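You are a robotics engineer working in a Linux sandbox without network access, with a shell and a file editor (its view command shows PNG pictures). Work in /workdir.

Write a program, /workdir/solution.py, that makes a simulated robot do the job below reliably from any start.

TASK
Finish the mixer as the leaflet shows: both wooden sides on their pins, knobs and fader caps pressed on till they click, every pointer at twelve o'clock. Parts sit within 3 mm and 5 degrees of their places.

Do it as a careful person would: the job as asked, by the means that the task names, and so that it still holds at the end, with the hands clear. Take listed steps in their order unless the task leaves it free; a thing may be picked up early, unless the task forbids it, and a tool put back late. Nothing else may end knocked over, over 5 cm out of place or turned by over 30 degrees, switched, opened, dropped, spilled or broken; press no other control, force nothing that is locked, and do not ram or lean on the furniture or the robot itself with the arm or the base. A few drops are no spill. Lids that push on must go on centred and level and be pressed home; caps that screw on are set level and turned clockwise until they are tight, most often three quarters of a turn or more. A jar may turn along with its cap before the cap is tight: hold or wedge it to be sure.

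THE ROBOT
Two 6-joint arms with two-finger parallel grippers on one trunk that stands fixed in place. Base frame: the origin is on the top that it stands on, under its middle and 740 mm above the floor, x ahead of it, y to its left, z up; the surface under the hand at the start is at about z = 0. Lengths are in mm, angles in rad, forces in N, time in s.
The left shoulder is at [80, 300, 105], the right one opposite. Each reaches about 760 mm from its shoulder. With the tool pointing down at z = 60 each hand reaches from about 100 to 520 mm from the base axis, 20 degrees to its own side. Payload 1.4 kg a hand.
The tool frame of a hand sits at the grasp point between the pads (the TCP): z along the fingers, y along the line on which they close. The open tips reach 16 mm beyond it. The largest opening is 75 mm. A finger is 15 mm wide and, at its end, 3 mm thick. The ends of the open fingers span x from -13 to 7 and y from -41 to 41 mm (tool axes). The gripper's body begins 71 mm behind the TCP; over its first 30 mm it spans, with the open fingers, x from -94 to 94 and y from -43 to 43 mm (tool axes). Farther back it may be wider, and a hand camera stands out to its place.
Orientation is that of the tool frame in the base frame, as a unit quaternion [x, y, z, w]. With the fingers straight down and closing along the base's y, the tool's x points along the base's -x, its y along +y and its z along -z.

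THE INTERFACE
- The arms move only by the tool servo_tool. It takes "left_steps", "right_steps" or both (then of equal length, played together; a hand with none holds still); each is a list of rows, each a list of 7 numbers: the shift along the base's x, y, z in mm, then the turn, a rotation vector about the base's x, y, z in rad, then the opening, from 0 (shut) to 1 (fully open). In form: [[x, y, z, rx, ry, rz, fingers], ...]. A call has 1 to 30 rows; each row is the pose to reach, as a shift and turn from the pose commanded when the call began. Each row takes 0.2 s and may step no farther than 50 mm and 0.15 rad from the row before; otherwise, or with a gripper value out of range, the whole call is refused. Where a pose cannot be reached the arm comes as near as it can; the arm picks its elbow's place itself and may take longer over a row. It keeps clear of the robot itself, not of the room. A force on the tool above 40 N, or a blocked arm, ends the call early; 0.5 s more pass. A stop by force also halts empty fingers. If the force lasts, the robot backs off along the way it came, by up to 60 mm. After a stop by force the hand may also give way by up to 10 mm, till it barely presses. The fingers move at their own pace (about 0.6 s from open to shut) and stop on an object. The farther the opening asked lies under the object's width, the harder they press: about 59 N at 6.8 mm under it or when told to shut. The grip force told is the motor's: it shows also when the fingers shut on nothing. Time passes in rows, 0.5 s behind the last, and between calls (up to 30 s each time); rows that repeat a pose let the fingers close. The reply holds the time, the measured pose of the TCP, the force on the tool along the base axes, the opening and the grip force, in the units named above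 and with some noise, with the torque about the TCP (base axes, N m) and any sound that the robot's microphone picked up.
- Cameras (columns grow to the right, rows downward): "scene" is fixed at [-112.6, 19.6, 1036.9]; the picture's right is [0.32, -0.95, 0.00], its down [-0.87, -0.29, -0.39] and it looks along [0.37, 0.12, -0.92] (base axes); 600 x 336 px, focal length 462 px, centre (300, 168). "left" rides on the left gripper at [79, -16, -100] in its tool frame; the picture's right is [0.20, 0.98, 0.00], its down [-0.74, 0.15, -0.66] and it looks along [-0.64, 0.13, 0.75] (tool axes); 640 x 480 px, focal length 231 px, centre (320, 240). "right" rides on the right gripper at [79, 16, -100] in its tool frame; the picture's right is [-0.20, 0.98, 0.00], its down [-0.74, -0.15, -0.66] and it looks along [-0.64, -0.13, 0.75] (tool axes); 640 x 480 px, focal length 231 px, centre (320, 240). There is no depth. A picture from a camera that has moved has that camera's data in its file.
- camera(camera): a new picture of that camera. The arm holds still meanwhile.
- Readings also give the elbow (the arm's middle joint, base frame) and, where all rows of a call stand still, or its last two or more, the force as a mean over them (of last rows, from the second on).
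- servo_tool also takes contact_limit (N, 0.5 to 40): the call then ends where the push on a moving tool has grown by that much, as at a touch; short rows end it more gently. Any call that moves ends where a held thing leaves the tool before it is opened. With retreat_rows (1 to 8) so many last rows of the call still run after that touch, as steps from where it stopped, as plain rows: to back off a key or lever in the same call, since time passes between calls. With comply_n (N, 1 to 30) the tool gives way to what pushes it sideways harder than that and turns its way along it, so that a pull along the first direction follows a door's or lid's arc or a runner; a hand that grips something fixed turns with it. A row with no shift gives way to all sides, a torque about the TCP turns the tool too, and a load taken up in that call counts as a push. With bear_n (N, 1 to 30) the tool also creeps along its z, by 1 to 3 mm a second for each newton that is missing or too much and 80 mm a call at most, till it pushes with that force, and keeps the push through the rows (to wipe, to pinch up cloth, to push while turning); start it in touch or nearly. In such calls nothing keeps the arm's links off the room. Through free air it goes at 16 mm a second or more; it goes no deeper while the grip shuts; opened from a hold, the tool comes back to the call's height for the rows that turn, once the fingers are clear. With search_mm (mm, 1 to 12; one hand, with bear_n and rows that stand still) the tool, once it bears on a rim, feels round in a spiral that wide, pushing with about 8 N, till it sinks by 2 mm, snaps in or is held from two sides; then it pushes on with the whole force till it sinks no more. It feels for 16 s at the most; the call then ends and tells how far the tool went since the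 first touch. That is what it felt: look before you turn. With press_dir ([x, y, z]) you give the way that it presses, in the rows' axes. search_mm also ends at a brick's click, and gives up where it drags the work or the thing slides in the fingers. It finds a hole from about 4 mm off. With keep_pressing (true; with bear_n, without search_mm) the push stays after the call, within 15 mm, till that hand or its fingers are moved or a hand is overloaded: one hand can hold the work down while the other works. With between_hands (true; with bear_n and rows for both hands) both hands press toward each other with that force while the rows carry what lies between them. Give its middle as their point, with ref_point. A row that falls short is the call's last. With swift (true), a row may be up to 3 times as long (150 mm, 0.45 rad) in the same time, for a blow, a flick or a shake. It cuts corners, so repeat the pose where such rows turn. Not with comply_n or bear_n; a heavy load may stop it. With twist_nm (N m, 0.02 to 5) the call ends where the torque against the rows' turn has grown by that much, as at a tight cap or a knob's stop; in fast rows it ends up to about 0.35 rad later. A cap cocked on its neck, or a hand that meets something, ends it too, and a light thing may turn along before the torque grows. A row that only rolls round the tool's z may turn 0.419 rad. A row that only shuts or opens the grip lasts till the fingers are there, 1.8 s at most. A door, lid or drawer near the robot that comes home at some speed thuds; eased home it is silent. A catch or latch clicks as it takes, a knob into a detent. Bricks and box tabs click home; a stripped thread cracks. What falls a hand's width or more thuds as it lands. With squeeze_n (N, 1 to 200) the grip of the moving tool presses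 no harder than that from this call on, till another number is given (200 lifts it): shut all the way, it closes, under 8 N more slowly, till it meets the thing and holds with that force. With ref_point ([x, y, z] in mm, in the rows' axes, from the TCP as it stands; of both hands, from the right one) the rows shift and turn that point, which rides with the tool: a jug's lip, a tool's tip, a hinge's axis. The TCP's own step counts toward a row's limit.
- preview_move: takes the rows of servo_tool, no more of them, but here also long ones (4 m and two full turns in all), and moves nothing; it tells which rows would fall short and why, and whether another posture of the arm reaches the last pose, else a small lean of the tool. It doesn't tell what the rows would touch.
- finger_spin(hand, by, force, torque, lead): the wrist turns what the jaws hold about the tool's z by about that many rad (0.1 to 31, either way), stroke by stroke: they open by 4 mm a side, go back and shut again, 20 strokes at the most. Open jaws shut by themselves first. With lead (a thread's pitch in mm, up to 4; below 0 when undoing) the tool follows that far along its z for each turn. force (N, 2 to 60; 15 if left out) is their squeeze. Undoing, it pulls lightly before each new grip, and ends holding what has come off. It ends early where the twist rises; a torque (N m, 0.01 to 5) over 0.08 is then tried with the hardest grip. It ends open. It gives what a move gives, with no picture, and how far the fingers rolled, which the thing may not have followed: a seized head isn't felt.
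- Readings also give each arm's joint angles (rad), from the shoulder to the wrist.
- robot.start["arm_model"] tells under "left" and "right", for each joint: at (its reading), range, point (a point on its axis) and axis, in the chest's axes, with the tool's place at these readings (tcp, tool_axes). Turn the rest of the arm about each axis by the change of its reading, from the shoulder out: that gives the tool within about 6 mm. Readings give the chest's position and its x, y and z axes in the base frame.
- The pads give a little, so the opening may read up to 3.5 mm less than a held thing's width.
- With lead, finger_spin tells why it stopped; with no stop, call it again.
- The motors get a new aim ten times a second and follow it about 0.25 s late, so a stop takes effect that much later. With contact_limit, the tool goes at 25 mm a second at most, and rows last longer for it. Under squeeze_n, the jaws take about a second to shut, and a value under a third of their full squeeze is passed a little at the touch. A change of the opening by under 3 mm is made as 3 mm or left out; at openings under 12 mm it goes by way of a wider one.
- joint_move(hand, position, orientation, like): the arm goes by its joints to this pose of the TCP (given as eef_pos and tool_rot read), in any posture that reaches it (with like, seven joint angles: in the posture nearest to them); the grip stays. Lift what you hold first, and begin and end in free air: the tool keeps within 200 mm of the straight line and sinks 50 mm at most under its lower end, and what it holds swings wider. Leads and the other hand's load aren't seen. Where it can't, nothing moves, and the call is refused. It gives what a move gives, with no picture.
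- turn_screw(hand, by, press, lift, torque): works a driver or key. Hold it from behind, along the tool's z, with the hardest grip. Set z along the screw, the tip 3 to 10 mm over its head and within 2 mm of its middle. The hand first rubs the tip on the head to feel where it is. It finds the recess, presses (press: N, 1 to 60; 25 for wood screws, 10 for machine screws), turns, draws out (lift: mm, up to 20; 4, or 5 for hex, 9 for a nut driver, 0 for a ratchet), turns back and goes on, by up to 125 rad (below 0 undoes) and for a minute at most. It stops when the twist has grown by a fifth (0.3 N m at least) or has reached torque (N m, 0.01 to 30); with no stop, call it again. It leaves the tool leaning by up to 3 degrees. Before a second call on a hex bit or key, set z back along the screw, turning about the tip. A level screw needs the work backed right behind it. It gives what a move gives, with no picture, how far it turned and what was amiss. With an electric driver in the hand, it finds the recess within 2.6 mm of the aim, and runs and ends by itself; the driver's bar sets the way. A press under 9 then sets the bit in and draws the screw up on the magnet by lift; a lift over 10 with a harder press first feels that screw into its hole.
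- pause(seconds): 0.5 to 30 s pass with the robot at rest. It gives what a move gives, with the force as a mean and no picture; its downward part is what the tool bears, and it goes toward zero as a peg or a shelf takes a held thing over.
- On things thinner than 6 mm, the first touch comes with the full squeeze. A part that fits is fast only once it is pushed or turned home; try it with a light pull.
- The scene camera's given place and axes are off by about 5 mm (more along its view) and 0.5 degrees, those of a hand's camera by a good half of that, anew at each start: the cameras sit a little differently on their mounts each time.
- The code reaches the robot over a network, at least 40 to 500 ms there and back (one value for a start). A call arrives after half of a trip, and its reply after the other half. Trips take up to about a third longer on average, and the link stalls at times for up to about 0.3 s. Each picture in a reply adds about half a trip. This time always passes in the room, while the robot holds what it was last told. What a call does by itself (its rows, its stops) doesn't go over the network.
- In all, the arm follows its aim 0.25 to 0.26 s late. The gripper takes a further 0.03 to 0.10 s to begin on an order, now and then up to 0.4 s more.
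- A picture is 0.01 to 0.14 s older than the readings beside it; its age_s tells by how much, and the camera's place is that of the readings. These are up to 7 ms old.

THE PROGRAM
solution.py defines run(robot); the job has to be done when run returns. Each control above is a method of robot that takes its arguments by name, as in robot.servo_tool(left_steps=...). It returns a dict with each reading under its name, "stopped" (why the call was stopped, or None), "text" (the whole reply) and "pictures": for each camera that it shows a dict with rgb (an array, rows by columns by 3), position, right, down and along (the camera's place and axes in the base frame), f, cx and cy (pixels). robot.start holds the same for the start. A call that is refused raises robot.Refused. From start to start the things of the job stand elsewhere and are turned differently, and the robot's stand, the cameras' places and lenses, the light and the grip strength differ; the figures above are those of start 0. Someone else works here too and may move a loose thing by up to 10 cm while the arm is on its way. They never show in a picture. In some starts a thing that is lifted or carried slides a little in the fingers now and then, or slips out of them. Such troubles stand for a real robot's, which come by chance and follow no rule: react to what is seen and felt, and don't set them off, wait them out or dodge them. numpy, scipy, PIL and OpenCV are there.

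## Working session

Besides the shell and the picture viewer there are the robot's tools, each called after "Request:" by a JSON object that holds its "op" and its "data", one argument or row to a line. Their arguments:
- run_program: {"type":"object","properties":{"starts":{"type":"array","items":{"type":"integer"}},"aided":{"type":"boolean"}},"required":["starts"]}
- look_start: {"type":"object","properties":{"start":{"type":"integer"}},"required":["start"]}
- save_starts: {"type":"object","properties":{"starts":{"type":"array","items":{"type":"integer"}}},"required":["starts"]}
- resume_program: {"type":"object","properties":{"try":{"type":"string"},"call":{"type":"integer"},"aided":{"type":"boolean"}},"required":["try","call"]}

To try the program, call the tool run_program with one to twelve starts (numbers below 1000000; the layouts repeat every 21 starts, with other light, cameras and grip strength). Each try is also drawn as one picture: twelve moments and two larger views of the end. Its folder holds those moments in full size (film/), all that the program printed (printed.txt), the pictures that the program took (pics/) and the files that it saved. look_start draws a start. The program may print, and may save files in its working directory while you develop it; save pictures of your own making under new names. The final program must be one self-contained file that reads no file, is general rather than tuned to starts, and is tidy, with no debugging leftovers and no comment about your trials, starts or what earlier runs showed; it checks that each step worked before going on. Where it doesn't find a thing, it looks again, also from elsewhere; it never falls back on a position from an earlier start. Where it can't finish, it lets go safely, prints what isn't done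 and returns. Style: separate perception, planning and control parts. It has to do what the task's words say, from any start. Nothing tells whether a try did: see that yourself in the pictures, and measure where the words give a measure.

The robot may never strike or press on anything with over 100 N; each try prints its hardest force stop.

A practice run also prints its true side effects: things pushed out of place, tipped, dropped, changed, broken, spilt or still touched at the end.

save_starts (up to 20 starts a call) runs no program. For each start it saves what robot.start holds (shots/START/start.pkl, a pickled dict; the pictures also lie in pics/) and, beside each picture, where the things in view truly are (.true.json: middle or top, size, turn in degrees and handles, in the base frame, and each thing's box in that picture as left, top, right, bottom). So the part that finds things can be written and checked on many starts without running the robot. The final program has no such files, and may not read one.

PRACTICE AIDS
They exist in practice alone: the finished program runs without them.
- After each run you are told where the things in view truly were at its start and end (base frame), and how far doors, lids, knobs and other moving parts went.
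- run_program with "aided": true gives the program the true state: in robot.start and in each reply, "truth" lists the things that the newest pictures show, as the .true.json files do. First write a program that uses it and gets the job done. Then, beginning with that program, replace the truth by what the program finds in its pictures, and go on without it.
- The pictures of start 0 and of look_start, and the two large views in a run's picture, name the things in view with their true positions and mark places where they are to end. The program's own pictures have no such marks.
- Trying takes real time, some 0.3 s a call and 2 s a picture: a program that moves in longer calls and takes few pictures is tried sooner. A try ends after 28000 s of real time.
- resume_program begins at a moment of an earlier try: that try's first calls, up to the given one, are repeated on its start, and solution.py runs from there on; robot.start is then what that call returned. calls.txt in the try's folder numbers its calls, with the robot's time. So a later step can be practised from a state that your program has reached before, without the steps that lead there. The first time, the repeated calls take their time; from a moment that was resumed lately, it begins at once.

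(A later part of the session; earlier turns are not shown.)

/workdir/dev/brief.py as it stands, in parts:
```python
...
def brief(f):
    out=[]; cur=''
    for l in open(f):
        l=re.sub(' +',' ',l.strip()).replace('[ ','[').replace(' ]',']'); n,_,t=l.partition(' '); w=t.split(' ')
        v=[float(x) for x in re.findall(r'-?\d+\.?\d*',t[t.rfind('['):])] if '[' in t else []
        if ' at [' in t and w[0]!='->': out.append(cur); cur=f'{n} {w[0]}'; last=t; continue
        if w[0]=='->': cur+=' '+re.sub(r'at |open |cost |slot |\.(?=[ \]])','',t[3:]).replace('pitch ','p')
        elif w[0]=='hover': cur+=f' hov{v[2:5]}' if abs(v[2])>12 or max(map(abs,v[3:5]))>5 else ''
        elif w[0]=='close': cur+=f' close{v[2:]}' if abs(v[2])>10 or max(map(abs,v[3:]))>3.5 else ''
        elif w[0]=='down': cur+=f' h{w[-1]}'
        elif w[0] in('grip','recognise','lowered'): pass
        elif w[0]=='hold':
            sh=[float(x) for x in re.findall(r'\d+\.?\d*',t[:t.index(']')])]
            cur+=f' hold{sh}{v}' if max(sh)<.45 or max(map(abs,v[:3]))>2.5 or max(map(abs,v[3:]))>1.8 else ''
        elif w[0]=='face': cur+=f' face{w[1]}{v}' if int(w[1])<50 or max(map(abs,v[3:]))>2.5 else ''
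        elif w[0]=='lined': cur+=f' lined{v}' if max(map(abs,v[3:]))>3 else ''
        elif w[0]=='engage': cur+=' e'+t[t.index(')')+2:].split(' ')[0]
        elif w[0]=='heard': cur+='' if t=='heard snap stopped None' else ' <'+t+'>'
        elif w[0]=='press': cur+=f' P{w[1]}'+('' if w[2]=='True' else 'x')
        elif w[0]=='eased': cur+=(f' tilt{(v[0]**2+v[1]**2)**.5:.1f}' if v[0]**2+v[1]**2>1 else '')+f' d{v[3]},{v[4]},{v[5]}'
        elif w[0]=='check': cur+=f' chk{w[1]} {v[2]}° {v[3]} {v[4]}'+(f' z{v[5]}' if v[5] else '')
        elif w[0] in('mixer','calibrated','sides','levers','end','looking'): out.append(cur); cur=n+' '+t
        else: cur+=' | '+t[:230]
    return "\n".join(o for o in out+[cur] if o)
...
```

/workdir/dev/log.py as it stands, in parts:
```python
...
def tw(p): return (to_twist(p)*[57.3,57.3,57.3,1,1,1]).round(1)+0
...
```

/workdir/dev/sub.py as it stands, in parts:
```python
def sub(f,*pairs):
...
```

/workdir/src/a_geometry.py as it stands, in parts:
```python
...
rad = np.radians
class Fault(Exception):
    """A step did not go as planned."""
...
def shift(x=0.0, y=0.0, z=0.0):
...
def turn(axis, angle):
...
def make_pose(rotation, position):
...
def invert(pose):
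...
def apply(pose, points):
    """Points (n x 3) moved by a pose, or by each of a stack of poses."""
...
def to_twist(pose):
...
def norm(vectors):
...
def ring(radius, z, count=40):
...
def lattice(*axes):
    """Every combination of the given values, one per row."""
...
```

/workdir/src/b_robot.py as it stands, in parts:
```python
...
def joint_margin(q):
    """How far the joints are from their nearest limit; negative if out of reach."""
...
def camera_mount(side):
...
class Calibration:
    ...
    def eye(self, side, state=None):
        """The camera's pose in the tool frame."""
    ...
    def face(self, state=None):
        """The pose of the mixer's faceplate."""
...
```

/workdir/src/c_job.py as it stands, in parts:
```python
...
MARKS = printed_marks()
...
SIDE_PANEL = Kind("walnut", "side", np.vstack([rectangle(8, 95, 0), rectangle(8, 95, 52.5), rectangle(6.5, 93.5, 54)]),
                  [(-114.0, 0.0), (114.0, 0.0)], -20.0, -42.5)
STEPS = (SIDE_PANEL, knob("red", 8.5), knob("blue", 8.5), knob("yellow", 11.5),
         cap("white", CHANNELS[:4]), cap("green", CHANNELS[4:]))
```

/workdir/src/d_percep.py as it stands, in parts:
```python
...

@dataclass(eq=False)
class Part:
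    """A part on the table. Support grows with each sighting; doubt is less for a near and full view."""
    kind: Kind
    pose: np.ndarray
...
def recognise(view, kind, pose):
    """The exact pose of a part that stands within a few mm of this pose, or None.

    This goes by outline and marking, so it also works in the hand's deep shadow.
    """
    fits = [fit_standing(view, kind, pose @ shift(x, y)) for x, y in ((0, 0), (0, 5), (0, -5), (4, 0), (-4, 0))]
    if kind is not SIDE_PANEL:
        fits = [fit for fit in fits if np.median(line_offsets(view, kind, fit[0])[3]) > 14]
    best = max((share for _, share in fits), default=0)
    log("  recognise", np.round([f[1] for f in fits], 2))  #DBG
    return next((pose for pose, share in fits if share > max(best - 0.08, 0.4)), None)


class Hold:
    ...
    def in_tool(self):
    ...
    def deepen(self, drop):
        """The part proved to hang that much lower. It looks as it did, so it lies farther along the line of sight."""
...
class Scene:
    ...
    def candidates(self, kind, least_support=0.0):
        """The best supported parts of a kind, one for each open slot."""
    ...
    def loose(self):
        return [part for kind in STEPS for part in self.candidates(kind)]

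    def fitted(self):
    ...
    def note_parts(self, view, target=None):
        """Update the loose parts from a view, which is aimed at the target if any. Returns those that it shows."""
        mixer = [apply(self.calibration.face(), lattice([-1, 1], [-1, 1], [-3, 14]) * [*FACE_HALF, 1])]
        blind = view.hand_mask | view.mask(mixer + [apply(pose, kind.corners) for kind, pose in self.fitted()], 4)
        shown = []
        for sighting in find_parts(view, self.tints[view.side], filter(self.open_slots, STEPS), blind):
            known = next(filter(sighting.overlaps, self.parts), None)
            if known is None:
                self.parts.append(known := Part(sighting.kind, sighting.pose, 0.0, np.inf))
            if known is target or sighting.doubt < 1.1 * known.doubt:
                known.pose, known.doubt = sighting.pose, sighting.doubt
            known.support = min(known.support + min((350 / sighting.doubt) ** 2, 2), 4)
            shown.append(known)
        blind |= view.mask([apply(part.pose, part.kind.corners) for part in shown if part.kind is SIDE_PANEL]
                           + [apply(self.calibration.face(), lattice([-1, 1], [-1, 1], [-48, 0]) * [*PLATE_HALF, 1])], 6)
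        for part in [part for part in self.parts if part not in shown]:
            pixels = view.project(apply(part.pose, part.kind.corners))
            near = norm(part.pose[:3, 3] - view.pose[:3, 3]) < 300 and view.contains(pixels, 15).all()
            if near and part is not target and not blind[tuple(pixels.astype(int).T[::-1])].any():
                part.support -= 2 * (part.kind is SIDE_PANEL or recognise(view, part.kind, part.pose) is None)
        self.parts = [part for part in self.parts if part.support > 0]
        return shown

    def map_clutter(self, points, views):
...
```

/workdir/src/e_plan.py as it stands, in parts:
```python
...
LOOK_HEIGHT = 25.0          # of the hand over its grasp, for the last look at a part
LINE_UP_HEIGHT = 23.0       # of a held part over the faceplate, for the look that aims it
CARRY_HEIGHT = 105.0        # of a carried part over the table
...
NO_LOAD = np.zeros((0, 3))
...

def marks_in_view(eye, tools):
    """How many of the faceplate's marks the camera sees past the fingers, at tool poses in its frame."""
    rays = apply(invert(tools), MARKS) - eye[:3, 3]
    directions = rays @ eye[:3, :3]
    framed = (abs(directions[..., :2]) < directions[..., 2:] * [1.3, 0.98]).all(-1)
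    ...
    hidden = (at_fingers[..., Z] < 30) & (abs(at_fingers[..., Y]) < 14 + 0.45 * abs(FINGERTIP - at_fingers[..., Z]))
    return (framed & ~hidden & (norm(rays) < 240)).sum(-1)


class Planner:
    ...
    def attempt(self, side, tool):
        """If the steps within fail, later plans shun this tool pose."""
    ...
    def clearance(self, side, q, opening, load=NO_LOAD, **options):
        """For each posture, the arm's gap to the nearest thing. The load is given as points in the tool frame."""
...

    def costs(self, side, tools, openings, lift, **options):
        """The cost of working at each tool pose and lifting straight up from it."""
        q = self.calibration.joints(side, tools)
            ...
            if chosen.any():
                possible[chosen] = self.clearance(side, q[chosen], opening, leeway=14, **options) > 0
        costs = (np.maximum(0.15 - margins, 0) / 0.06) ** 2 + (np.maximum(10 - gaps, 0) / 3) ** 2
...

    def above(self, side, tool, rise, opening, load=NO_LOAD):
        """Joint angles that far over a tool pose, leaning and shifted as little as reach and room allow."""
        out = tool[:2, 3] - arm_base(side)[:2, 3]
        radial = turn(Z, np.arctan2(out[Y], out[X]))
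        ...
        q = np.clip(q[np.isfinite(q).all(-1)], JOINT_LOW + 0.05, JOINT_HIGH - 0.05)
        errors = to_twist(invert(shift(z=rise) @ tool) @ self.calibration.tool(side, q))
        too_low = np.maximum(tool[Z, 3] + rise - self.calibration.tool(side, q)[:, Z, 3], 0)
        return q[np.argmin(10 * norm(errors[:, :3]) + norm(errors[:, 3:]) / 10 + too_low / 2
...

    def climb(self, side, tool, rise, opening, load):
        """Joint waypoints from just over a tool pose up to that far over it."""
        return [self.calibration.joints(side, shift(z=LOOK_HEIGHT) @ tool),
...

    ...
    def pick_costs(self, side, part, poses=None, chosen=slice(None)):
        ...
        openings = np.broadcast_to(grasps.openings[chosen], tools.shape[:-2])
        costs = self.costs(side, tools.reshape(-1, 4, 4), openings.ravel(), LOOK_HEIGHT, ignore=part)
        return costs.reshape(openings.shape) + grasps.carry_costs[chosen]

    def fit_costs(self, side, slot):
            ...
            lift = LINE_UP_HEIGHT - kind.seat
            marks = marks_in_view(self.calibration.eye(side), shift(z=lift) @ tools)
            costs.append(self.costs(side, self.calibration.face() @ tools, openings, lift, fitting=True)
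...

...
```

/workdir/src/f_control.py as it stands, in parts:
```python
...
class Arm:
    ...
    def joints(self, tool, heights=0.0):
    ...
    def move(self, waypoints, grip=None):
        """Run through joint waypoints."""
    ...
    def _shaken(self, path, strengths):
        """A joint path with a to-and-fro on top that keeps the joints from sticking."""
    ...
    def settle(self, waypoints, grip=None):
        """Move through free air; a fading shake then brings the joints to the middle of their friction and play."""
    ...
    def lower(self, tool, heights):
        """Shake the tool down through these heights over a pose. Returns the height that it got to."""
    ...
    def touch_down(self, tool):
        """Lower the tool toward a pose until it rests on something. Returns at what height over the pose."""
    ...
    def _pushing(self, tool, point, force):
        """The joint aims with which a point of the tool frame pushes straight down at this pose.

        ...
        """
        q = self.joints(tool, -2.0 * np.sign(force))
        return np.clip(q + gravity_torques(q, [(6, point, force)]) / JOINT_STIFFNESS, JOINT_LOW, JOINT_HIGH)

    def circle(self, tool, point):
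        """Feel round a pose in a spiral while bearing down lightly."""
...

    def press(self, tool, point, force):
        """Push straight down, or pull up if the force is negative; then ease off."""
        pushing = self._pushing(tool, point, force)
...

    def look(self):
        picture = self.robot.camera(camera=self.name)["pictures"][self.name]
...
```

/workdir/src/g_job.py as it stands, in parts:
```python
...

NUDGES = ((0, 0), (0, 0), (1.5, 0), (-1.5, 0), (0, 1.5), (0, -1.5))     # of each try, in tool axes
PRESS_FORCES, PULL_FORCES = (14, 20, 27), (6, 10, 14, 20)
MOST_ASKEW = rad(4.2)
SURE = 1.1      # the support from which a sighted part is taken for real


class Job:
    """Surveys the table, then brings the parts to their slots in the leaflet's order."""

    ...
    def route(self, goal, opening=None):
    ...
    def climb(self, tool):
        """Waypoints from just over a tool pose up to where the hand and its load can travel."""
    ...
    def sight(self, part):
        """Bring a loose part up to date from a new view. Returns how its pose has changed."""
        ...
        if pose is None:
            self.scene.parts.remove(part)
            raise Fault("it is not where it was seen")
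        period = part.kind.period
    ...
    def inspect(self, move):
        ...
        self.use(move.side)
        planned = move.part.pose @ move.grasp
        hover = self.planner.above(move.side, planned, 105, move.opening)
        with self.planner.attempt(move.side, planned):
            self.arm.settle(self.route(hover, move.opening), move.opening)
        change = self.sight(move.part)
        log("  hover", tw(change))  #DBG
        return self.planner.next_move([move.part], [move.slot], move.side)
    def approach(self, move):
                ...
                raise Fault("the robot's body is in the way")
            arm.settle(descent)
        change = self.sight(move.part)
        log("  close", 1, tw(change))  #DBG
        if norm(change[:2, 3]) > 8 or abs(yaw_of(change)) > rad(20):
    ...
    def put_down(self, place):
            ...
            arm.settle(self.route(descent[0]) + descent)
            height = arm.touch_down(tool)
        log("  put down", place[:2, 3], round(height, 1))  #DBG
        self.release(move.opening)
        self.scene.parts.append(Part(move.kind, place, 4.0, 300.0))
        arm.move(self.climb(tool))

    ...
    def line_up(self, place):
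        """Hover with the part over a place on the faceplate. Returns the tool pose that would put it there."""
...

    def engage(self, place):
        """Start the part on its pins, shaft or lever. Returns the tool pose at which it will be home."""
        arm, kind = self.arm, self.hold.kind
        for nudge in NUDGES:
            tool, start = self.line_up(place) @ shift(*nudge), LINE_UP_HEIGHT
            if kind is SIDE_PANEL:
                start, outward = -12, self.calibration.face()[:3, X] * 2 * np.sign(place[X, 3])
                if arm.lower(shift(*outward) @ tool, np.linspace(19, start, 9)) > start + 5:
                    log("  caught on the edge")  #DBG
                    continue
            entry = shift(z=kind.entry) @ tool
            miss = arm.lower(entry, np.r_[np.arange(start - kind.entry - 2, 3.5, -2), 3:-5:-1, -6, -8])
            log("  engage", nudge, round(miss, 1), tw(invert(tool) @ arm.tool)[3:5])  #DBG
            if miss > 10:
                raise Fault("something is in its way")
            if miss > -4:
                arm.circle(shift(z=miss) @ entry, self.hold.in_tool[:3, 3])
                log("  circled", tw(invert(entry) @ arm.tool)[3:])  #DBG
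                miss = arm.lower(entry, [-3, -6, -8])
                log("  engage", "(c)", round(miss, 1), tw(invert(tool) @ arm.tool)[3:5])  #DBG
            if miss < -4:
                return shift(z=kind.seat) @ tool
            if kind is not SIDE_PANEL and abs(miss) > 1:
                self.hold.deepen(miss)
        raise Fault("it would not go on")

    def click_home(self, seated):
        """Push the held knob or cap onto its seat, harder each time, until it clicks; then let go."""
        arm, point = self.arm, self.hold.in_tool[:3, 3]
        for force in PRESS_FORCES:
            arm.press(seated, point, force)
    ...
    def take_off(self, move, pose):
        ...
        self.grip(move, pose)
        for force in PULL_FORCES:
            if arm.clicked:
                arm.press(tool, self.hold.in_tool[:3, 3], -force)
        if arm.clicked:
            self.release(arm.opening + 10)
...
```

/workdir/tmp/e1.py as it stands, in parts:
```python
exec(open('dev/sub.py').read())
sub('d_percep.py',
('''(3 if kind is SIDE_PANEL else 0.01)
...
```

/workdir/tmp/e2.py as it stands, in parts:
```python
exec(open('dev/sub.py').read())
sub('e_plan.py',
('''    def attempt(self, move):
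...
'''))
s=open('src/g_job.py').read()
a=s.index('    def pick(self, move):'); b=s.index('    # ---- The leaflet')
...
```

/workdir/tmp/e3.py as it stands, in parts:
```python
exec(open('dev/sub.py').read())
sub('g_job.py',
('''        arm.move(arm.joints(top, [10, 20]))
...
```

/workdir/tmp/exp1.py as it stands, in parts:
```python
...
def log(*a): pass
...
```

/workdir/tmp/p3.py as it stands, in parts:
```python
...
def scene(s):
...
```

Request:
{"op": "run_program", "data": {
  "starts": [43,58,0,13],
  "aided": true
}}

```text
start 43: the program ran to its end; ended at 72 s after 28 calls; force stops 0; side effects: none; picture: runs/022_start43/film.png
truly, at the start (base frame, mm): mixer middle [327.0, 20.0, 31.0], turned -90.0 degrees; walnut side panel middle [252.0, 171.0, 27.0], turned -91.0 degrees; walnut side panel middle [518.0, -253.0, 27.0], turned 94.0 degrees; red mixer knob middle [150.0, 98.0, 9.0], turned 51.0 degrees; red mixer knob middle [338.0, -246.0, 9.0], turned -104.0 degrees; red mixer knob middle [245.0, 348.0, 9.0], turned -1.0 degrees; red mixer knob middle [135.0, 31.0, 9.0], turned 161.0 degrees; blue mixer knob middle [372.0, 300.0, 9.0], turned 54.0 degrees; blue mixer knob middle [327.0, -135.0, 9.0], turned 154.0 degrees; blue mixer knob middle [190.0, -235.0, 9.0], turned -96.0 degrees; blue mixer knob middle [369.0, 213.0, 9.0], turned -164.0 degrees; yellow mixer knob middle [274.0, -149.0, 9.0], turned -30.0 degrees; white fader cap middle [294.0, 364.0, 7.0], turned 12.0 degrees; white fader cap middle [420.0, -172.0, 7.0], turned -5.0 degrees; white fader cap middle [460.0, -134.0, 7.0], turned 29.0 degrees; green fader cap middle [280.0, 263.0, 7.0], turned 12.0 degrees
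truly, at the end (base frame, mm): mixer middle [327.0, 20.0, 31.0], turned -90.0 degrees; walnut side panel middle [252.0, 171.0, 27.0], turned -91.0 degrees; walnut side panel middle [518.0, -253.0, 27.0], turned 94.0 degrees; red mixer knob middle [150.0, 98.0, 9.0], turned 51.0 degrees; red mixer knob middle [338.0, -246.0, 9.0], turned -104.0 degrees; red mixer knob middle [245.0, 348.0, 9.0], turned -1.0 degrees; red mixer knob middle [135.0, 31.0, 9.0], turned 161.0 degrees; blue mixer knob middle [372.0, 300.0, 9.0], turned 54.0 degrees; blue mixer knob middle [327.0, -135.0, 9.0], turned 154.0 degrees; blue mixer knob middle [190.0, -235.0, 9.0], turned -96.0 degrees; blue mixer knob middle [369.0, 213.0, 9.0], turned -164.0 degrees; yellow mixer knob middle [274.0, -149.0, 9.0], turned -30.0 degrees; white fader cap middle [294.0, 364.0, 7.0], turned 12.0 degrees; white fader cap middle [420.0, -172.0, 7.0], turned -5.0 degrees; white fader cap middle [460.0, -134.0, 7.0], turned 29.0 degrees; green fader cap middle [280.0, 263.0, 7.0], turned 12.0 degrees

start 58: the program ran to its end; ended at 73 s after 28 calls; force stops 0; side effects: none; picture: runs/022_start58/film.png
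truly, at the start (base frame, mm): mixer middle [261.0, 96.0, 31.0], turned 96.0 degrees; walnut side panel middle [570.0, 322.0, 27.0], turned 92.0 degrees; walnut side panel middle [311.0, -73.0, 27.0], turned -92.0 degrees; red mixer knob middle [250.0, 311.0, 9.0], turned -42.0 degrees; red mixer knob middle [391.0, 360.0, 9.0], turned -72.0 degrees; red mixer knob middle [127.0, -58.0, 9.0], turned -127.0 degrees; blue mixer knob middle [414.0, 411.0, 9.0], turned -125.0 degrees; blue mixer knob middle [335.0, -145.0, 9.0], turned -54.0 degrees; blue mixer knob middle [94.0, -150.0, 9.0], turned -173.0 degrees; blue mixer knob middle [336.0, 308.0, 9.0], turned -118.0 degrees; yellow mixer knob middle [224.0, -140.0, 9.0], turned -52.0 degrees; white fader cap middle [211.0, 405.0, 7.0], turned -135.0 degrees; white fader cap middle [287.0, -172.0, 7.0], turned -49.0 degrees; white fader cap middle [205.0, 292.0, 7.0], turned -13.0 degrees; white fader cap middle [441.0, -31.0, 7.0], turned -127.0 degrees; green fader cap middle [423.0, 211.0, 7.0], turned 46.0 degrees
truly, at the end (base frame, mm): mixer middle [261.0, 96.0, 31.0], turned 96.0 degrees; walnut side panel middle [570.0, 322.0, 27.0], turned 92.0 degrees; walnut side panel middle [311.0, -73.0, 27.0], turned -92.0 degrees; red mixer knob middle [250.0, 311.0, 9.0], turned -42.0 degrees; red mixer knob middle [391.0, 360.0, 9.0], turned -72.0 degrees; red mixer knob middle [127.0, -58.0, 9.0], turned -127.0 degrees; blue mixer knob middle [414.0, 411.0, 9.0], turned -125.0 degrees; blue mixer knob middle [335.0, -145.0, 9.0], turned -54.0 degrees; blue mixer knob middle [94.0, -150.0, 9.0], turned -173.0 degrees; blue mixer knob middle [336.0, 308.0, 9.0], turned -118.0 degrees; yellow mixer knob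 middle [224.0, -140.0, 9.0], turned -52.0 degrees; white fader cap middle [211.0, 405.0, 7.0], turned -135.0 degrees; white fader cap middle [287.0, -172.0, 7.0], turned -49.0 degrees; white fader cap middle [205.0, 292.0, 7.0], turned -13.0 degrees; white fader cap middle [441.0, -31.0, 7.0], turned -127.0 degrees; green fader cap middle [423.0, 211.0, 7.0], turned 46.0 degrees

start 0: the program ran to its end; ended at 72 s after 28 calls; force stops 0; side effects: none; picture: runs/022_start0/film.png
truly, at the start (base frame, mm): mixer middle [351.0, 87.0, 31.0], turned -89.0 degrees; walnut side panel middle [294.0, 243.0, 27.0], turned -90.0 degrees; walnut side panel middle [197.0, -29.0, 27.0], turned -175.0 degrees; red mixer knob middle [276.0, 321.0, 9.0], turned 143.0 degrees; red mixer knob middle [265.0, -239.0, 9.0], turned 38.0 degrees; red mixer knob middle [419.0, 375.0, 9.0], turned 169.0 degrees; red mixer knob middle [124.0, -181.0, 9.0], turned 9.0 degrees; blue mixer knob middle [339.0, 361.0, 9.0], turned -157.0 degrees; blue mixer knob middle [462.0, -94.0, 9.0], turned -134.0 degrees; blue mixer knob middle [332.0, -238.0, 9.0], turned 19.0 degrees; blue mixer knob middle [371.0, 314.0, 9.0], turned 164.0 degrees; yellow mixer knob middle [276.0, -102.0, 9.0], turned -39.0 degrees; white fader cap middle [185.0, 433.0, 7.0], turned 145.0 degrees; white fader cap middle [392.0, -222.0, 7.0], turned 157.0 degrees; white fader cap middle [167.0, 240.0, 7.0], turned -101.0 degrees; white fader cap middle [403.0, -101.0, 7.0], turned 80.0 degrees
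truly, at the end (base frame, mm): mixer middle [351.0, 87.0, 31.0], turned -89.0 degrees; walnut side panel middle [294.0, 243.0, 27.0], turned -90.0 degrees; walnut side panel middle [197.0, -29.0, 27.0], turned -175.0 degrees; red mixer knob middle [276.0, 321.0, 9.0], turned 143.0 degrees; red mixer knob middle [265.0, -239.0, 9.0], turned 38.0 degrees; red mixer knob middle [419.0, 375.0, 9.0], turned 169.0 degrees; red mixer knob middle [124.0, -181.0, 9.0], turned 9.0 degrees; blue mixer knob middle [339.0, 361.0, 9.0], turned -157.0 degrees; blue mixer knob middle [462.0, -94.0, 9.0], turned -134.0 degrees; blue mixer knob middle [332.0, -238.0, 9.0], turned 19.0 degrees; blue mixer knob middle [371.0, 314.0, 9.0], turned 164.0 degrees; yellow mixer knob middle [276.0, -102.0, 9.0], turned -39.0 degrees; white fader cap middle [185.0, 433.0, 7.0], turned 145.0 degrees; white fader cap middle [392.0, -222.0, 7.0], turned 157.0 degrees; white fader cap middle [167.0, 240.0, 7.0], turned -101.0 degrees; white fader cap middle [403.0, -101.0, 7.0], turned 80.0 degrees

start 13: the program ran to its end; ended at 73 s after 28 calls; force stops 0; side effects: none; picture: runs/022_start13/film.png
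truly, at the start (base frame, mm): mixer middle [281.0, -14.0, 31.0], turned -84.0 degrees; walnut side panel middle [326.0, 150.0, 27.0], turned -88.0 degrees; walnut side panel middle [296.0, -181.0, 27.0], turned -88.0 degrees; red mixer knob middle [198.0, 171.0, 9.0], turned -165.0 degrees; red mixer knob middle [296.0, -292.0, 9.0], turned -104.0 degrees; red mixer knob middle [402.0, 292.0, 9.0], turned -167.0 degrees; red mixer knob middle [88.0, -105.0, 9.0], turned 160.0 degrees; blue mixer knob middle [195.0, 225.0, 9.0], turned 72.0 degrees; blue mixer knob middle [377.0, -222.0, 9.0], turned -49.0 degrees; blue mixer knob middle [245.0, -312.0, 9.0], turned 23.0 degrees; blue mixer knob middle [461.0, 218.0, 9.0], turned -176.0 degrees; yellow mixer knob middle [298.0, -243.0, 9.0], turned -48.0 degrees; white fader cap middle [237.0, 240.0, 7.0], turned 162.0 degrees; white fader cap middle [386.0, -353.0, 7.0], turned 158.0 degrees; white fader cap middle [398.0, 211.0, 7.0], turned 37.0 degrees; white fader cap middle [341.0, -294.0, 7.0], turned -23.0 degrees
truly, at the end (base frame, mm): mixer middle [281.0, -14.0, 31.0], turned -84.0 degrees; walnut side panel middle [326.0, 150.0, 27.0], turned -88.0 degrees; walnut side panel middle [296.0, -181.0, 27.0], turned -88.0 degrees; red mixer knob middle [198.0, 171.0, 9.0], turned -165.0 degrees; red mixer knob middle [296.0, -292.0, 9.0], turned -104.0 degrees; red mixer knob middle [402.0, 292.0, 9.0], turned -167.0 degrees; red mixer knob middle [88.0, -105.0, 9.0], turned 160.0 degrees; blue mixer knob middle [195.0, 225.0, 9.0], turned 72.0 degrees; blue mixer knob middle [377.0, -222.0, 9.0], turned -49.0 degrees; blue mixer knob middle [245.0, -312.0, 9.0], turned 23.0 degrees; blue mixer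 knob middle [461.0, 218.0, 9.0], turned -176.0 degrees; yellow mixer knob middle [298.0, -243.0, 9.0], turned -48.0 degrees; white fader cap middle [237.0, 240.0, 7.0], turned 162.0 degrees; white fader cap middle [386.0, -353.0, 7.0], turned 158.0 degrees; white fader cap middle [398.0, 211.0, 7.0], turned 37.0 degrees; white fader cap middle [341.0, -294.0, 7.0], turned -23.0 degrees
```

```bash
cd /workdir; for f in runs/022_*/log.txt; do echo $f; cat $f | sed 's/  */ /g; s/\[ /[/g'; done
```

```text
runs/022_start0/log.txt
l 220 band [3.5 7.3 11.1 7.3 5.4 5.5] settle [-1. 0.6 0.2 1.1 1.5 2. ] res [4.6 -1.2 1.8 1.5 3.8 0.5] [4.4 3.5 2.2 4.3 7.8 0.6] [5.2 10.1 3.5 3.9 8.7 -1.2]
l 380 band [4.1 11.7 0.9 -1.4 3.5 7.9] settle [0.3 0.6 0.4 -1.7 -2.7 3.7] res [2.7 7.9 4. 2.6 -0.6 1.3] [1.8 8.6 5.6 3.6 -2.7 4.1] [-0.2 7.6 7.7 7.6 -0.7 9.2]
r 220 band [7.6 3.9 9. 4.6 9. 3.4] settle [0.1 -1.2 0. -2.3 -0.1 -3.1] res [1.7 -0.4 3. 1.9 -0.2 3.3] [3.2 4.5 2.5 2.5 2.1 -0.2] [3.3 4.2 0.3 1.5 4.2 -0.3]
r 380 band [6.2 13.8 9.7 5. 6.8 6.8] settle [2.2 -1.3 -3.3 -0. 0. 0.8] res [2.7 1.8 0.2 3.4 -2.3 0.3] [1.4 -0.1 -1.9 0.2 -2.1 -0.4] [1.8 4.7 5.7 5. 1.5 1.1]
runs/022_start13/log.txt
l 220 band [3.8 6.2 9.4 6.8 5.6 8.7] settle [3.1 4.7 1.3 1.1 5.4 -1.6] res [4.1 5.1 3.5 -1.1 3.6 1.4] [8.2 4.8 2.9 3.6 7.8 -3.6] [6.2 10. 4.2 1.6 7.8 0.3]
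l 380 band [5.1 17.8 11.6 7.9 5.2 5.4] settle [-1.8 1.4 -1.1 3.5 -2.1 -3.7] res [-1.6 5.4 -1.4 -2.7 -2.1 3.1] [2.1 0.6 -1.7 1.7 0. -2.6] [1.7 4.7 2.9 3.1 -2. -0.2]
r 220 band [9.3 6.3 7.3 6. 10.7 4.7] settle [1.8 1.2 5.2 4. -1.4 -3.8] res [7.2 -0.6 8.4 6.9 1.2 -0.2] [5.7 3.4 7.9 7.5 3.7 -1.6] [7.3 7.4 7.2 6.8 3.7 -2.3]
r 380 band [6.6 19.2 15.8 9.6 6.9 10.9] settle [-3. 4. 2.6 -0.4 4. 0.5] res [3.2 5.3 -0.9 0.9 5. 1.3] [1.9 -0.8 -9. -7.1 5. -1.4] [0.7 2.4 3. 3.6 7.1 0.8]
runs/022_start43/log.txt
l 220 band [4.1 9.8 14. 7.7 6.6 5.4] settle [-5.8 3. 4.6 5.1 -4.6 1.3] res [0.1 1. 5. 3.6 0.6 0.4] [-1.3 4.2 5.2 2.5 0.3 3.7] [-3.4 8. 3.6 4. 0.5 5.9]
l 380 band [4.6 20.1 14.6 9.5 5.9 4.4] settle [-1.2 -0.9 -7.9 -8. 1.2 -3.8] res [1.9 4.8 -0.5 -2.3 5.2 2.1] [0.4 0.5 -5.2 -6.7 5.1 0.6] [2.9 1.9 6. 3. 10.4 -2.9]
r 220 band [5. 6.7 8. 6.8 7.2 9.6] settle [-1.4 -3.8 -1.2 -1. -3.7 -0.1] res [3.2 2.4 5.5 3.6 -1.7 2.3] [-1.5 4. 6.8 7.4 -2.1 5. ] [1.7 9.9 8. 2.7 2.6 -1.1]
r 380 band [7.4 18.9 12.2 8.3 9.1 6.6] settle [-2.2 -2.9 -3.7 -1.8 -0. -0.8] res [2.4 13.7 14.4 7.7 4.1 -1.4] [1.1 1.8 3.8 6. 3.8 -0.2] [1.1 4.9 10. 5.2 4.8 2.9]
runs/022_start58/log.txt
l 220 band [6. 7.6 10.3 7.6 7.8 9. ] settle [2.6 1.1 2.4 3.2 3.3 -0.6] res [3.1 1.8 5.1 3.3 5.4 -4.1] [1. 5. 5.7 5.8 5.6 -3.9] [3.9 7.7 3.9 3.2 6.2 -2.9]
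l 380 band [6.1 14. 4.9 3.4 8. 5.4] settle [1. -0.7 0.9 -0.9 1. 3.5] res [1.9 3.6 0.2 1.1 2.8 4.6] [1.6 2.8 3.2 -0. 2.7 6.9] [-0.4 1.6 2.3 -0.8 3.1 5.9]
r 220 band [4.3 5. 7. 5.1 7. 6.2] settle [-0.8 -1.3 -1.6 -1.3 -2.7 -4.6] res [4.3 -4.2 -2.2 -1. 2. -2.8] [0.5 0.4 -1.1 1.4 0.4 -2.9] [2.8 7.5 2.4 2.9 2.1 0.7]
r 380 band [4.2 15.1 9.4 6.8 7. 6.8] settle [-1.2 -5. -8. -5.6 -2. 2.2] res [1.6 6.6 2.8 2.8 4.9 2.4] [-0.8 3.3 1.8 -3. -0.4 3.8] [-0.3 -2.4 -6.3 -6.4 -0.3 3.3]
```

```bash
cd /workdir; cat > tmp/e4.py <<'E'
exec(open('dev/sub.py').read())
sub('d_percep.py',
('''    best = max((share for _, share in fits), default=0)
''','''    best, least = max((share for _, share in fits), default=0), 0.2 if kind is SIDE_PANEL else 0.4
'''),
('''max(best - 0.08, 0.4))''','''max(best - 0.08, least))'''),
('''        return [part for kind in STEPS for part in self.candidates(kind)]
''','''        likely = [part for kind in STEPS for part in self.candidates(kind)]
        return [part for part in self.parts if part in likely or part.support > SURE]
'''),
('''if near and part is not target and not blind''','''if near and not blind'''),
('''

@dataclass(eq=False)
class Part:''','''SURE = 1.1      # the support from which a sighted part is taken for real


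@dataclass(eq=False)
class Part:'''))
sub('e_plan.py',
('''def marks_in_view(eye, tools):
    """How many of the faceplate's marks the camera sees past the fingers, at tool poses in its frame."""
    rays = apply(invert(tools), MARKS) - eye[:3, 3]''','''def count_in_view(eye, tools, points):
    """For each tool pose, how many of the points the camera sees well and past the fingers."""
    rays = apply(invert(tools), points) - eye[:3, 3]'''),
('''    return (framed & ~hidden & (norm(rays) < 240)).sum(-1)''','''    return (framed & ~hidden & (norm(rays) < (240 if points is MARKS else 340))).sum(-1)'''),
('''marks_in_view(self.calibration.eye(side), shift(z=lift) @ tools)''','''count_in_view(self.calibration.eye(side), shift(z=lift) @ tools, MARKS, 240)'''),
('''def count_in_view(eye, tools, points):''','''def count_in_view(eye, tools, points, farthest):'''),
('''(240 if points is MARKS else 340)''','''farthest'''),
('''leeway=14''','''leeway=8'''),
('''    def costs(self, side, tools, openings, lift, **options):''','''    def costs(self, side, tools, openings, lift, **options):'''),
('''    def above(self, side, tool, rise, opening, load=NO_LOAD):
        """Joint angles that far over a tool pose, leaning and shifted as little as reach and room allow."""
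''','''    def above(self, side, tool, rise, opening, load=NO_LOAD, watched=NO_LOAD):
        """Joint angles that far over a tool pose, leaning and shifted as little as reach, room and the view allow."""
'''),
('''        errors = to_twist(invert(shift(z=rise) @ tool) @ self.calibration.tool(side, q))
        too_low = np.maximum(tool[Z, 3] + rise - self.calibration.tool(side, q)[:, Z, 3], 0)
        return q[np.argmin(10 * norm(errors[:, :3]) + norm(errors[:, 3:]) / 10 + too_low / 2
                           + np.maximum(12 - self.clearance(side, q, opening, load), 0))]
''','''        tools = self.calibration.tool(side, q)
        errors = to_twist(invert(shift(z=rise) @ tool) @ tools)
        too_low = np.maximum(tool[Z, 3] + rise - tools[:, Z, 3], 0)
        return q[np.argmin(10 * norm(errors[:, :3]) + norm(errors[:, 3:]) / 10 + too_low / 2
                           + np.maximum(12 - self.clearance(side, q, opening, load), 0)
                           - count_in_view(self.calibration.eye(side), tools, watched, 340))]

    def lookout(self, move):
        """Joint angles well back from a move's grasp, from where its part is in view."""
        tool = move.part.pose @ move.grasp
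        watched = apply(move.part.pose, lattice([-1, 0, 1], [-1, 0, 1], [1]) * (move.kind.half + [15, 15, 0]))
        return self.above(move.side, shift(*-100 * tool[:2, Z]) @ tool, CARRY_HEIGHT, move.opening, watched=watched)
'''),
('''        return [self.calibration.joints(side, shift(z=LOOK_HEIGHT) @ tool),
                *(self.above(side, tool, step, opening, load) for step in np.arange(rise, 50, -40)[::-1])]''',
'''        first = self.calibration.joints(side, shift(z=LOOK_HEIGHT) @ tool)
        return [first if joint_margin(first) > 0 else self.above(side, tool, LOOK_HEIGHT, opening, load),
                *(self.above(side, tool, step, opening, load) for step in np.arange(rise, 50, -40)[::-1])]'''),
('''        costs = self.costs(side, tools.reshape(-1, 4, 4), openings.ravel(), LOOK_HEIGHT, ignore=part)
''','''        sight_line = np.outer([0.5, 0.75], camera_mount(side)[:3, 3]) - [0, 0, 8]
        costs = self.costs(side, tools.reshape(-1, 4, 4), openings.ravel(), LOOK_HEIGHT, load=sight_line, ignore=part)
'''))
s=open('src/f_control.py').read()
a=s.index('    def circle('); b=s.index('    def press(')
s=s[:a]+'''    def peck(self, tool, point, start):
        """Come down on a pose from a height over it and bear on it lightly. Returns where the point is from there."""
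        down = self.joints(tool, np.r_[np.arange(start, 4.5, -2), 4:-3:-1])
        path = np.vstack([down, *(self._pushing(tool, point, force) for force in (1.2, 2.4, 3.5, 3.5, 3.5, 3.5))])
        self.move(self._shaken(path, np.r_[2.2, 1.8, np.full(len(path) - 5, 1.3), 1.2, 0.9, 0.6]))
        return (apply(self.tool, [point]) - apply(tool, [point]))[0]

'''+s[b:]
s=s.replace('"""Push straight down, or pull up if the force is negative; then ease off."""','"""Push straight down with a point of the tool frame, then ease off."""').replace('-2.0 * np.sign(force)','-2.0')
s=s.replace('''    def look(self):''','''    def rock(self, part, angle):
        """Tilt the tool about a held part's underside, each way once, while drawing up lightly."""
        tilts = angle * np.array([0.3, 0.6, 1, 1, 0.5, 0, -0.5, -1, -1, -0.5, 0])
        pivot = make_pose(self.tool[:3, :3], part[:3, 3])
        self.move(self.joints(pivot @ turn(X, tilts) @ invert(pivot) @ self.tool, 3.0))
        log("  rocked", np.degrees(angle), self.clicked, tw(invert(pivot) @ self.tool))  #DBG

    def look(self):''')
open('src/f_control.py','w').write(s)
s=open('src/g_job.py').read()
a=s.index('    def engage('); b=s.index('    def click_home(')
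s=s[:a]+'''    def engage(self, place):
        """Start the part on its pins, shaft or lever. Returns the tool pose at which it will be home.

        Where it lands beside them, it pecks round the place, each time allowing for how far the arm was off.
        """
        arm, kind = self.arm, self.hold.kind
        for spread in (1.0, 1.5, 1.0):
            tool, start = self.line_up(place), LINE_UP_HEIGHT - 2
            if kind is SIDE_PANEL:
                start, outward = -12, self.calibration.face()[:3, X] * 2 * np.sign(place[X, 3])
                if arm.lower(shift(*outward) @ tool, np.linspace(19, start, 9)) > start + 5:
                    log("  caught on the edge")  #DBG
                    continue
            entry, drift = kind.entry, np.zeros(2)
            for nudge in spread * NUDGES:
                aim = shift(*nudge - drift, entry) @ tool
                landed = arm.peck(aim, self.hold.in_tool[:3, 3], start - entry)
                log("  engage", nudge, round(landed[Z], 1), drift, landed[:2] - drift)  #DBG
                if landed[Z] < -4:
                    return shift(*nudge - drift + landed[:2], kind.seat) @ tool
                if landed[Z] > 10:
                    raise Fault("something is in its way")
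                if kind is not SIDE_PANEL and abs(landed[Z]) > 2.5:
                    self.hold.deepen(landed[Z])
                    break
                entry += max(landed[Z], 0)
                start, drift = entry + 7, np.clip(0.4 * drift + 0.6 * landed[:2], -3, 3)
        raise Fault("it would not go on")

'''+s[b:]
open('src/g_job.py','w').write(s)
sub('g_job.py',
('''NUDGES = ((0, 0), (0, 0), (1.5, 0), (-1.5, 0), (0, 1.5), (0, -1.5))     # of each try, in tool axes
PRESS_FORCES, PULL_FORCES = (14, 20, 27), (6, 10, 14, 20)
''','''NUDGES = np.vstack([np.zeros((2, 2)), ring(1.5, 0, 6)[[0, 3, 1, 4, 2, 5], :2]])
PRESS_FORCES = (14, 20, 27)
'''),
('''SURE = 1.1      # the support from which a sighted part is taken for real
''',''),
('''            self.scene.parts.remove(part)
            raise Fault("it is not where it was seen")''','''            self.scene.doubt(part)
            raise Fault("it is not where it was seen")'''),
('''        planned = move.part.pose @ move.grasp
        hover = self.planner.above(move.side, planned, 105, move.opening)
        with self.planner.attempt(move.side, planned):
            self.arm.settle(self.route(hover, move.opening), move.opening)
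        change = self.sight(move.part)
''','''        with self.planner.attempt(move.side, move.part.pose @ move.grasp):
            self.arm.settle(self.route(self.planner.lookout(move), move.opening), move.opening)
            change = self.sight(move.part)
'''),
('''            arm.settle(descent)
        change = self.sight(move.part)
''','''            arm.settle(descent)
            change = self.sight(move.part)
'''),
('''            height = arm.touch_down(tool)
        log("  put down", place[:2, 3], round(height, 1))  #DBG
''','''            height = arm.touch_down(tool)
            log("  put down", place[:2, 3], round(height, 1))  #DBG
            if height > 11:
                raise Fault("the place to put it down is not free")
'''),
('''        for force in PULL_FORCES:
            if arm.clicked:
                arm.press(tool, self.hold.in_tool[:3, 3], -force)
''','''        for angle in rad([3, 5, 8, 11]):
            if arm.clicked:
                arm.rock(pose, angle)
'''),
('''        self.scene.parts.remove(part)
        arm.move(self.climb(tool))''','''        self.scene.parts = [other for other in self.scene.parts if other is not part]
        arm.move(self.climb(tool))'''))
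sub('d_percep.py',
('''                part.support -= 2 * (part.kind is SIDE_PANEL or recognise(view, part.kind, part.pose) is None)
        self.parts = [part for part in self.parts if part.support > 0]
        return shown
''','''                if part.kind is SIDE_PANEL or recognise(view, part.kind, part.pose) is None:
                    self.doubt(part)
        return shown

    def doubt(self, part):
        """A part did not show where it should have."""
        part.support -= 2
        self.parts = [part for part in self.parts if part.support > 0]
'''))
s=open('dev/brief.py').read()
s=s.replace("""cur+=' e'+t[t.index(')')+2:].split(' ')[0]""","""cur+=' e'+t[t.index(']')+2:].split(' ')[0]""").replace("elif w[0]=='press'","elif w[0]=='top': cur+=' top'+w[1]\n        elif w[0]=='press'")
open('dev/brief.py','w').write(s)
E
python3 tmp/e4.py && dev/build.sh; OMP_NUM_THREADS=1 python3 tmp/p3.py 1 5 16 20 | cut -c1-200; python3 tmp/c2.py 019_start1 019_start16 019_start5 2>&1 | cut -c1-300
```

```text
1847 solution.py
1 [1, -1] 8s vias 1 gap 14: bR6 yR7 wR5/12
5 [1, -1] 8s vias 2 gap 18: wL7/-24 rL6/-12 bR6
16 [1, -1] 8s vias 1 gap 8: wL*19/12 yL5
20 [1, -1] 9s vias 2 gap 6: rR11/12
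019_start1 106094 1.7 [('white', [447.0, -146.0], 39.5), ('white', [299.0, 358.0], 9.5)]
019_start16 110863 1.7 [('walnut', [583.0, 294.0], 13.0)]
019_start5 94015 1.6 [('blue', [465.0, -226.0], 3.2), ('walnut', [471.0, -631.0], inf)]
```

Request:
{"op": "run_program", "data": {
  "starts": [43,58],
  "aided": true
}}

```text
start 43: the program ran to its end; ended at 1185 s after 586 calls; force stops 0; side effects: none; picture: runs/023_start43/film.png
truly, at the start (base frame, mm): mixer middle [327.0, 20.0, 31.0], turned -90.0 degrees; walnut side panel middle [252.0, 171.0, 27.0], turned -91.0 degrees; walnut side panel middle [518.0, -253.0, 27.0], turned 94.0 degrees; red mixer knob middle [150.0, 98.0, 9.0], turned 51.0 degrees; red mixer knob middle [338.0, -246.0, 9.0], turned -104.0 degrees; red mixer knob middle [245.0, 348.0, 9.0], turned -1.0 degrees; red mixer knob middle [135.0, 31.0, 9.0], turned 161.0 degrees; blue mixer knob middle [372.0, 300.0, 9.0], turned 54.0 degrees; blue mixer knob middle [327.0, -135.0, 9.0], turned 154.0 degrees; blue mixer knob middle [190.0, -235.0, 9.0], turned -96.0 degrees; blue mixer knob middle [369.0, 213.0, 9.0], turned -164.0 degrees; yellow mixer knob middle [274.0, -149.0, 9.0], turned -30.0 degrees; white fader cap middle [294.0, 364.0, 7.0], turned 12.0 degrees; white fader cap middle [420.0, -172.0, 7.0], turned -5.0 degrees; white fader cap middle [460.0, -134.0, 7.0], turned 29.0 degrees; green fader cap middle [280.0, 263.0, 7.0], turned 12.0 degrees
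truly, at the end (base frame, mm): mixer middle [325.0, 22.0, 31.0], turned -89.0 degrees; walnut side panel middle [322.0, 136.0, 33.0], turned -89.0 degrees; walnut side panel middle [326.0, -92.0, 33.0], turned 91.0 degrees; red mixer knob middle [391.0, 105.0, 59.0], turned -88.0 degrees; red mixer knob middle [393.0, -15.0, 59.0], turned -87.0 degrees; red mixer knob middle [186.0, 22.0, 9.0], turned -117.0 degrees; red mixer knob middle [393.0, 25.0, 59.0], turned -88.0 degrees; blue mixer knob middle [349.0, 104.0, 59.0], turned -87.0 degrees; blue mixer knob middle [351.0, -16.0, 59.0], turned -87.0 degrees; blue mixer knob middle [351.0, 24.0, 59.0], turned -88.0 degrees; blue mixer knob middle [350.0, 64.0, 59.0], turned -90.0 degrees; yellow mixer knob middle [373.0, -57.0, 59.0], turned -89.0 degrees; white fader cap middle [269.0, 63.0, 57.0], turned 91.0 degrees; white fader cap middle [263.0, -17.0, 57.0], turned 91.0 degrees; white fader cap middle [285.0, 23.0, 57.0], turned -89.0 degrees; white fader cap middle [293.0, 103.0, 57.0], turned 91.0 degrees
walnut side: stopped in row 3 (left hand): the held thing left the tool; the commanded pose is now the measured one
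walnut side: it is not where it was seen
walnut side: it has moved
walnut side: it has moved
walnut side: it has moved
walnut side: it has moved
walnut side: it has moved
walnut side: it has moved
walnut side: it has moved
walnut side: it has moved
red knob: a pose is out of reach
The mixer is finished.

start 58: the program ran to its end; ended at 1015 s after 488 calls; force stops 0; side effects: none; picture: runs/023_start58/film.png
truly, at the start (base frame, mm): mixer middle [261.0, 96.0, 31.0], turned 96.0 degrees; walnut side panel middle [570.0, 322.0, 27.0], turned 92.0 degrees; walnut side panel middle [311.0, -73.0, 27.0], turned -92.0 degrees; red mixer knob middle [250.0, 311.0, 9.0], turned -42.0 degrees; red mixer knob middle [391.0, 360.0, 9.0], turned -72.0 degrees; red mixer knob middle [127.0, -58.0, 9.0], turned -127.0 degrees; blue mixer knob middle [414.0, 411.0, 9.0], turned -125.0 degrees; blue mixer knob middle [335.0, -145.0, 9.0], turned -54.0 degrees; blue mixer knob middle [94.0, -150.0, 9.0], turned -173.0 degrees; blue mixer knob middle [336.0, 308.0, 9.0], turned -118.0 degrees; yellow mixer knob middle [224.0, -140.0, 9.0], turned -52.0 degrees; white fader cap middle [211.0, 405.0, 7.0], turned -135.0 degrees; white fader cap middle [287.0, -172.0, 7.0], turned -49.0 degrees; white fader cap middle [205.0, 292.0, 7.0], turned -13.0 degrees; white fader cap middle [441.0, -31.0, 7.0], turned -127.0 degrees; green fader cap middle [423.0, 211.0, 7.0], turned 46.0 degrees
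truly, at the end (base frame, mm): mixer middle [261.0, 96.0, 31.0], turned 96.0 degrees; walnut side panel middle [249.0, 210.0, 33.0], turned 96.0 degrees; walnut side panel middle [273.0, -17.0, 33.0], turned -84.0 degrees; red mixer knob middle [194.0, 87.0, 59.0], turned 106.0 degrees; red mixer knob middle [203.0, 8.0, 59.0], turned 97.0 degrees; red mixer knob middle [198.0, 47.0, 59.0], turned 96.0 degrees; red mixer knob middle [190.0, 127.0, 59.0], turned 97.0 degrees; blue mixer knob middle [236.0, 92.0, 59.0], turned 96.0 degrees; blue mixer knob middle [244.0, 12.0, 59.0], turned 96.0 degrees; blue mixer knob middle [240.0, 52.0, 59.0], turned 95.0 degrees; blue mixer knob middle [232.0, 131.0, 59.0], turned 96.0 degrees; yellow mixer knob middle [206.0, 171.0, 59.0], turned 96.0 degrees; white fader cap middle [319.0, 141.0, 57.0], turned -84.0 degrees; white fader cap middle [301.0, 99.0, 57.0], turned -84.0 degrees; white fader cap middle [321.0, 60.0, 57.0], turned -84.0 degrees; white fader cap middle [300.0, 18.0, 57.0], turned 95.0 degrees
red knob: it sits askew and would not come off
red knob: it is not where it was seen
The mixer is finished.
```

```bash
cd /workdir; python3 dev/brief.py '023_*' | cut -c1-420
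```

```text
== 023_start43
105 sides [1, -1] parts [2, 4, 4, 1, 4, 1] 47
105 walnut L [251 167] p0 27 2.3 -114 h0.8 <heard None stopped stopped in row 3 (left hand): the held thing left the tool; the commanded pose is now the measured one> | text [-0.51, -0.04, 1.74, 1.48, -0.05, 0.48] 0.0 left joints allow a turn about the tool's z of: [2.793, -1.571] | stopped in row 3 (left hand): the held thing left the tool; the commanded pose is now the measured one | !! walnut side: stopped in row 
118 walnut R [500 -268] p12 34 18.7 114 RELAY h3.9 | put down [180. -20.] 3.7
134 walnut hov[-0.2, 1.3, 6.6] R [181 -13] p0 34 0.2 114 | !! walnut side: it is not where it was seen
141 looking around for walnut side
157 walnut L [203 168] p0 34 2.3 -114 h0.8 e-5.8 P14x d-1.7,-1.9,0.1 top-0.1 chk0.56 1.4° -2.1 0.8
183 walnut R [180 -13] p0 34 3.2 114 close[0.0, -0.4, 9.8, 0.0] | !! walnut side: it has moved
192 walnut hov[-0.1, -0.6, -7.4] R [181 -16] p0 34 3.2 114 close[0.2, 1.3, 9.8, 0.0] | !! walnut side: it has moved
199 walnut hov[-0.1, -1.5, -11.1] R [182 -14] p0 34 3.2 114 close[-0.1, 0.8, 13.9, 0.0] | !! walnut side: it has moved
206 walnut hov[0.3, -0.1, -14.9] R [181 -13] p0 34 3.2 114 close[-0.1, 0.4, 10.4, 0.0] | !! walnut side: it has moved
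213 walnut hov[-0.1, -1.0, -9.6] R [182 -14] p0 34 3.2 114 close[-0.1, 0.9, 14.9, 0.0] | !! walnut side: it has moved
220 walnut hov[0.2, -0.7, -14.5] R [182 -15] p0 34 3.2 114 close[0.0, 1.5, 14.5, 0.0] | !! walnut side: it has moved
227 walnut hov[0.0, -0.9, -14.8] R [181 -14] p0 34 3.2 114 close[0.1, 0.8, 9.9, 0.0] | !! walnut side: it has moved
234 walnut hov[-0.3, -0.8, -10.6] R [181 -14] p0 34 3.2 114 close[0.2, 0.7, 14.6, 0.0] | !! walnut side: it has moved
241 walnut hov[-0.3, -1.6, -13.8] R [182 -14] p0 34 3.2 114 h2.2 hold[0.9][0.0, 0.1, -0.3, 0.4, -3.3, 0.0] e-5.7 P14x d0.9,-1.7,0.4 top-0.4 chk1.0 0.0° -0.1 -0.1
287 red L [250 344] p0 35 0.0 -42 h-0.8 e0.0 e-6.7 e-7.1 P14 d-0.4,0.0,0.0 chk0.92 8.8° 0.4 -0.4 | rocked 3.0000000000000004 True [0.1 -0.1 0.1 0.5 -0.3 -21.1] | rocked 5.0 True [-0.2 0.1 0.1 -0.2 -0.6 -21.2] | !! red knob: a pose is out of reach <heard pop stopped None> | put down [180. 20.] 4.2
323 red L [129 32] p0 35 0.2 -2 h-0.1 lined[0.1, -0.5, 1.0, 2.7, -3.2, -0.5] e-9.0 P14 d1.0,-0.5,-0.5 chk0.97 1.1° -0.5 -0.3
490 white L [281 211] p0 32 0.0 -2 h-0.3 e-0.6 e-3.2 hold[0.4, 0.4, 0.1][0.0, 0.0, 0.0, 0.0, -0.1, -0.1] e2.6 e-0.6 e-7.4 P14 d-0.1,-0.3,0.3 chk0.96 0.1° 0.4 -0.2
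586 end 1184.5 NoneType: None | 
== 023_start58
107 sides [1, -1] parts [2, 4, 4, 1, 4, 1] 55
107 walnut R [316 -69] p0 34 1.0 -114 h1.8 e-0.2 e-4.8 P14x d-0.3,0.6,0.4 top-0.4 chk0.53 -1.4° 1.4 -0.2
134 walnut L [565 332] p24 34 21.7 114 RELAY h3.3 | put down [100. 60.] 3.3
150 walnut hov[0.0, 3.5, 5.5] L [100 53] p0 34 0.2 114 h1.0 e-4.8 P14x d0.0,-0.7,0.3 top-0.3 chk0.4 0.4° -0.5 0.3
175 red L [383 366] p0 35 0.0 -42 h0.3 hold[0.9][0.0, 0.0, -0.5, -0.4, -2.9, 0.0] e-4.2 P14 d-0.1,0.7,-1.2 chk0.89 0.9° -0.1 0.2
196 red L [244 315] p0 35 0.0 -2 h-0.9 e-5.1 e-4.7 P14 d-0.1,-0.4,0.0 chk0.94 10.0° 0.4 -0.2 | rocked 3.0000000000000004 True [-0.8 -0.3 0.4 0. -0.6 -18.6] | rocked 5.0 True [-0.9 0. 0.6 -0.6 -0.7 -18.8] | rocked 8.0 True [-1. 0. 0.4 -0.4 -0.4 -19.6] | rocked 11.0 True [-0.9 -0.1 0.6 -0.6 0. -21.2] | !! red knob: it sits askew and would not come off
249 red R [245 -229] p0 35 0.2 -82 | !! red knob: it is not where it was seen
423 white L [291 -169] p-12 32 2.4 -2 h-0.9 lined[-0.7, -0.2, -0.2, -1.0, -0.1, 4.1] e-4.7 P14 d0.0,0.0,1.0 chk0.98 0.0° -0.3 0.1
488 end 1014.8 NoneType: None | 
```

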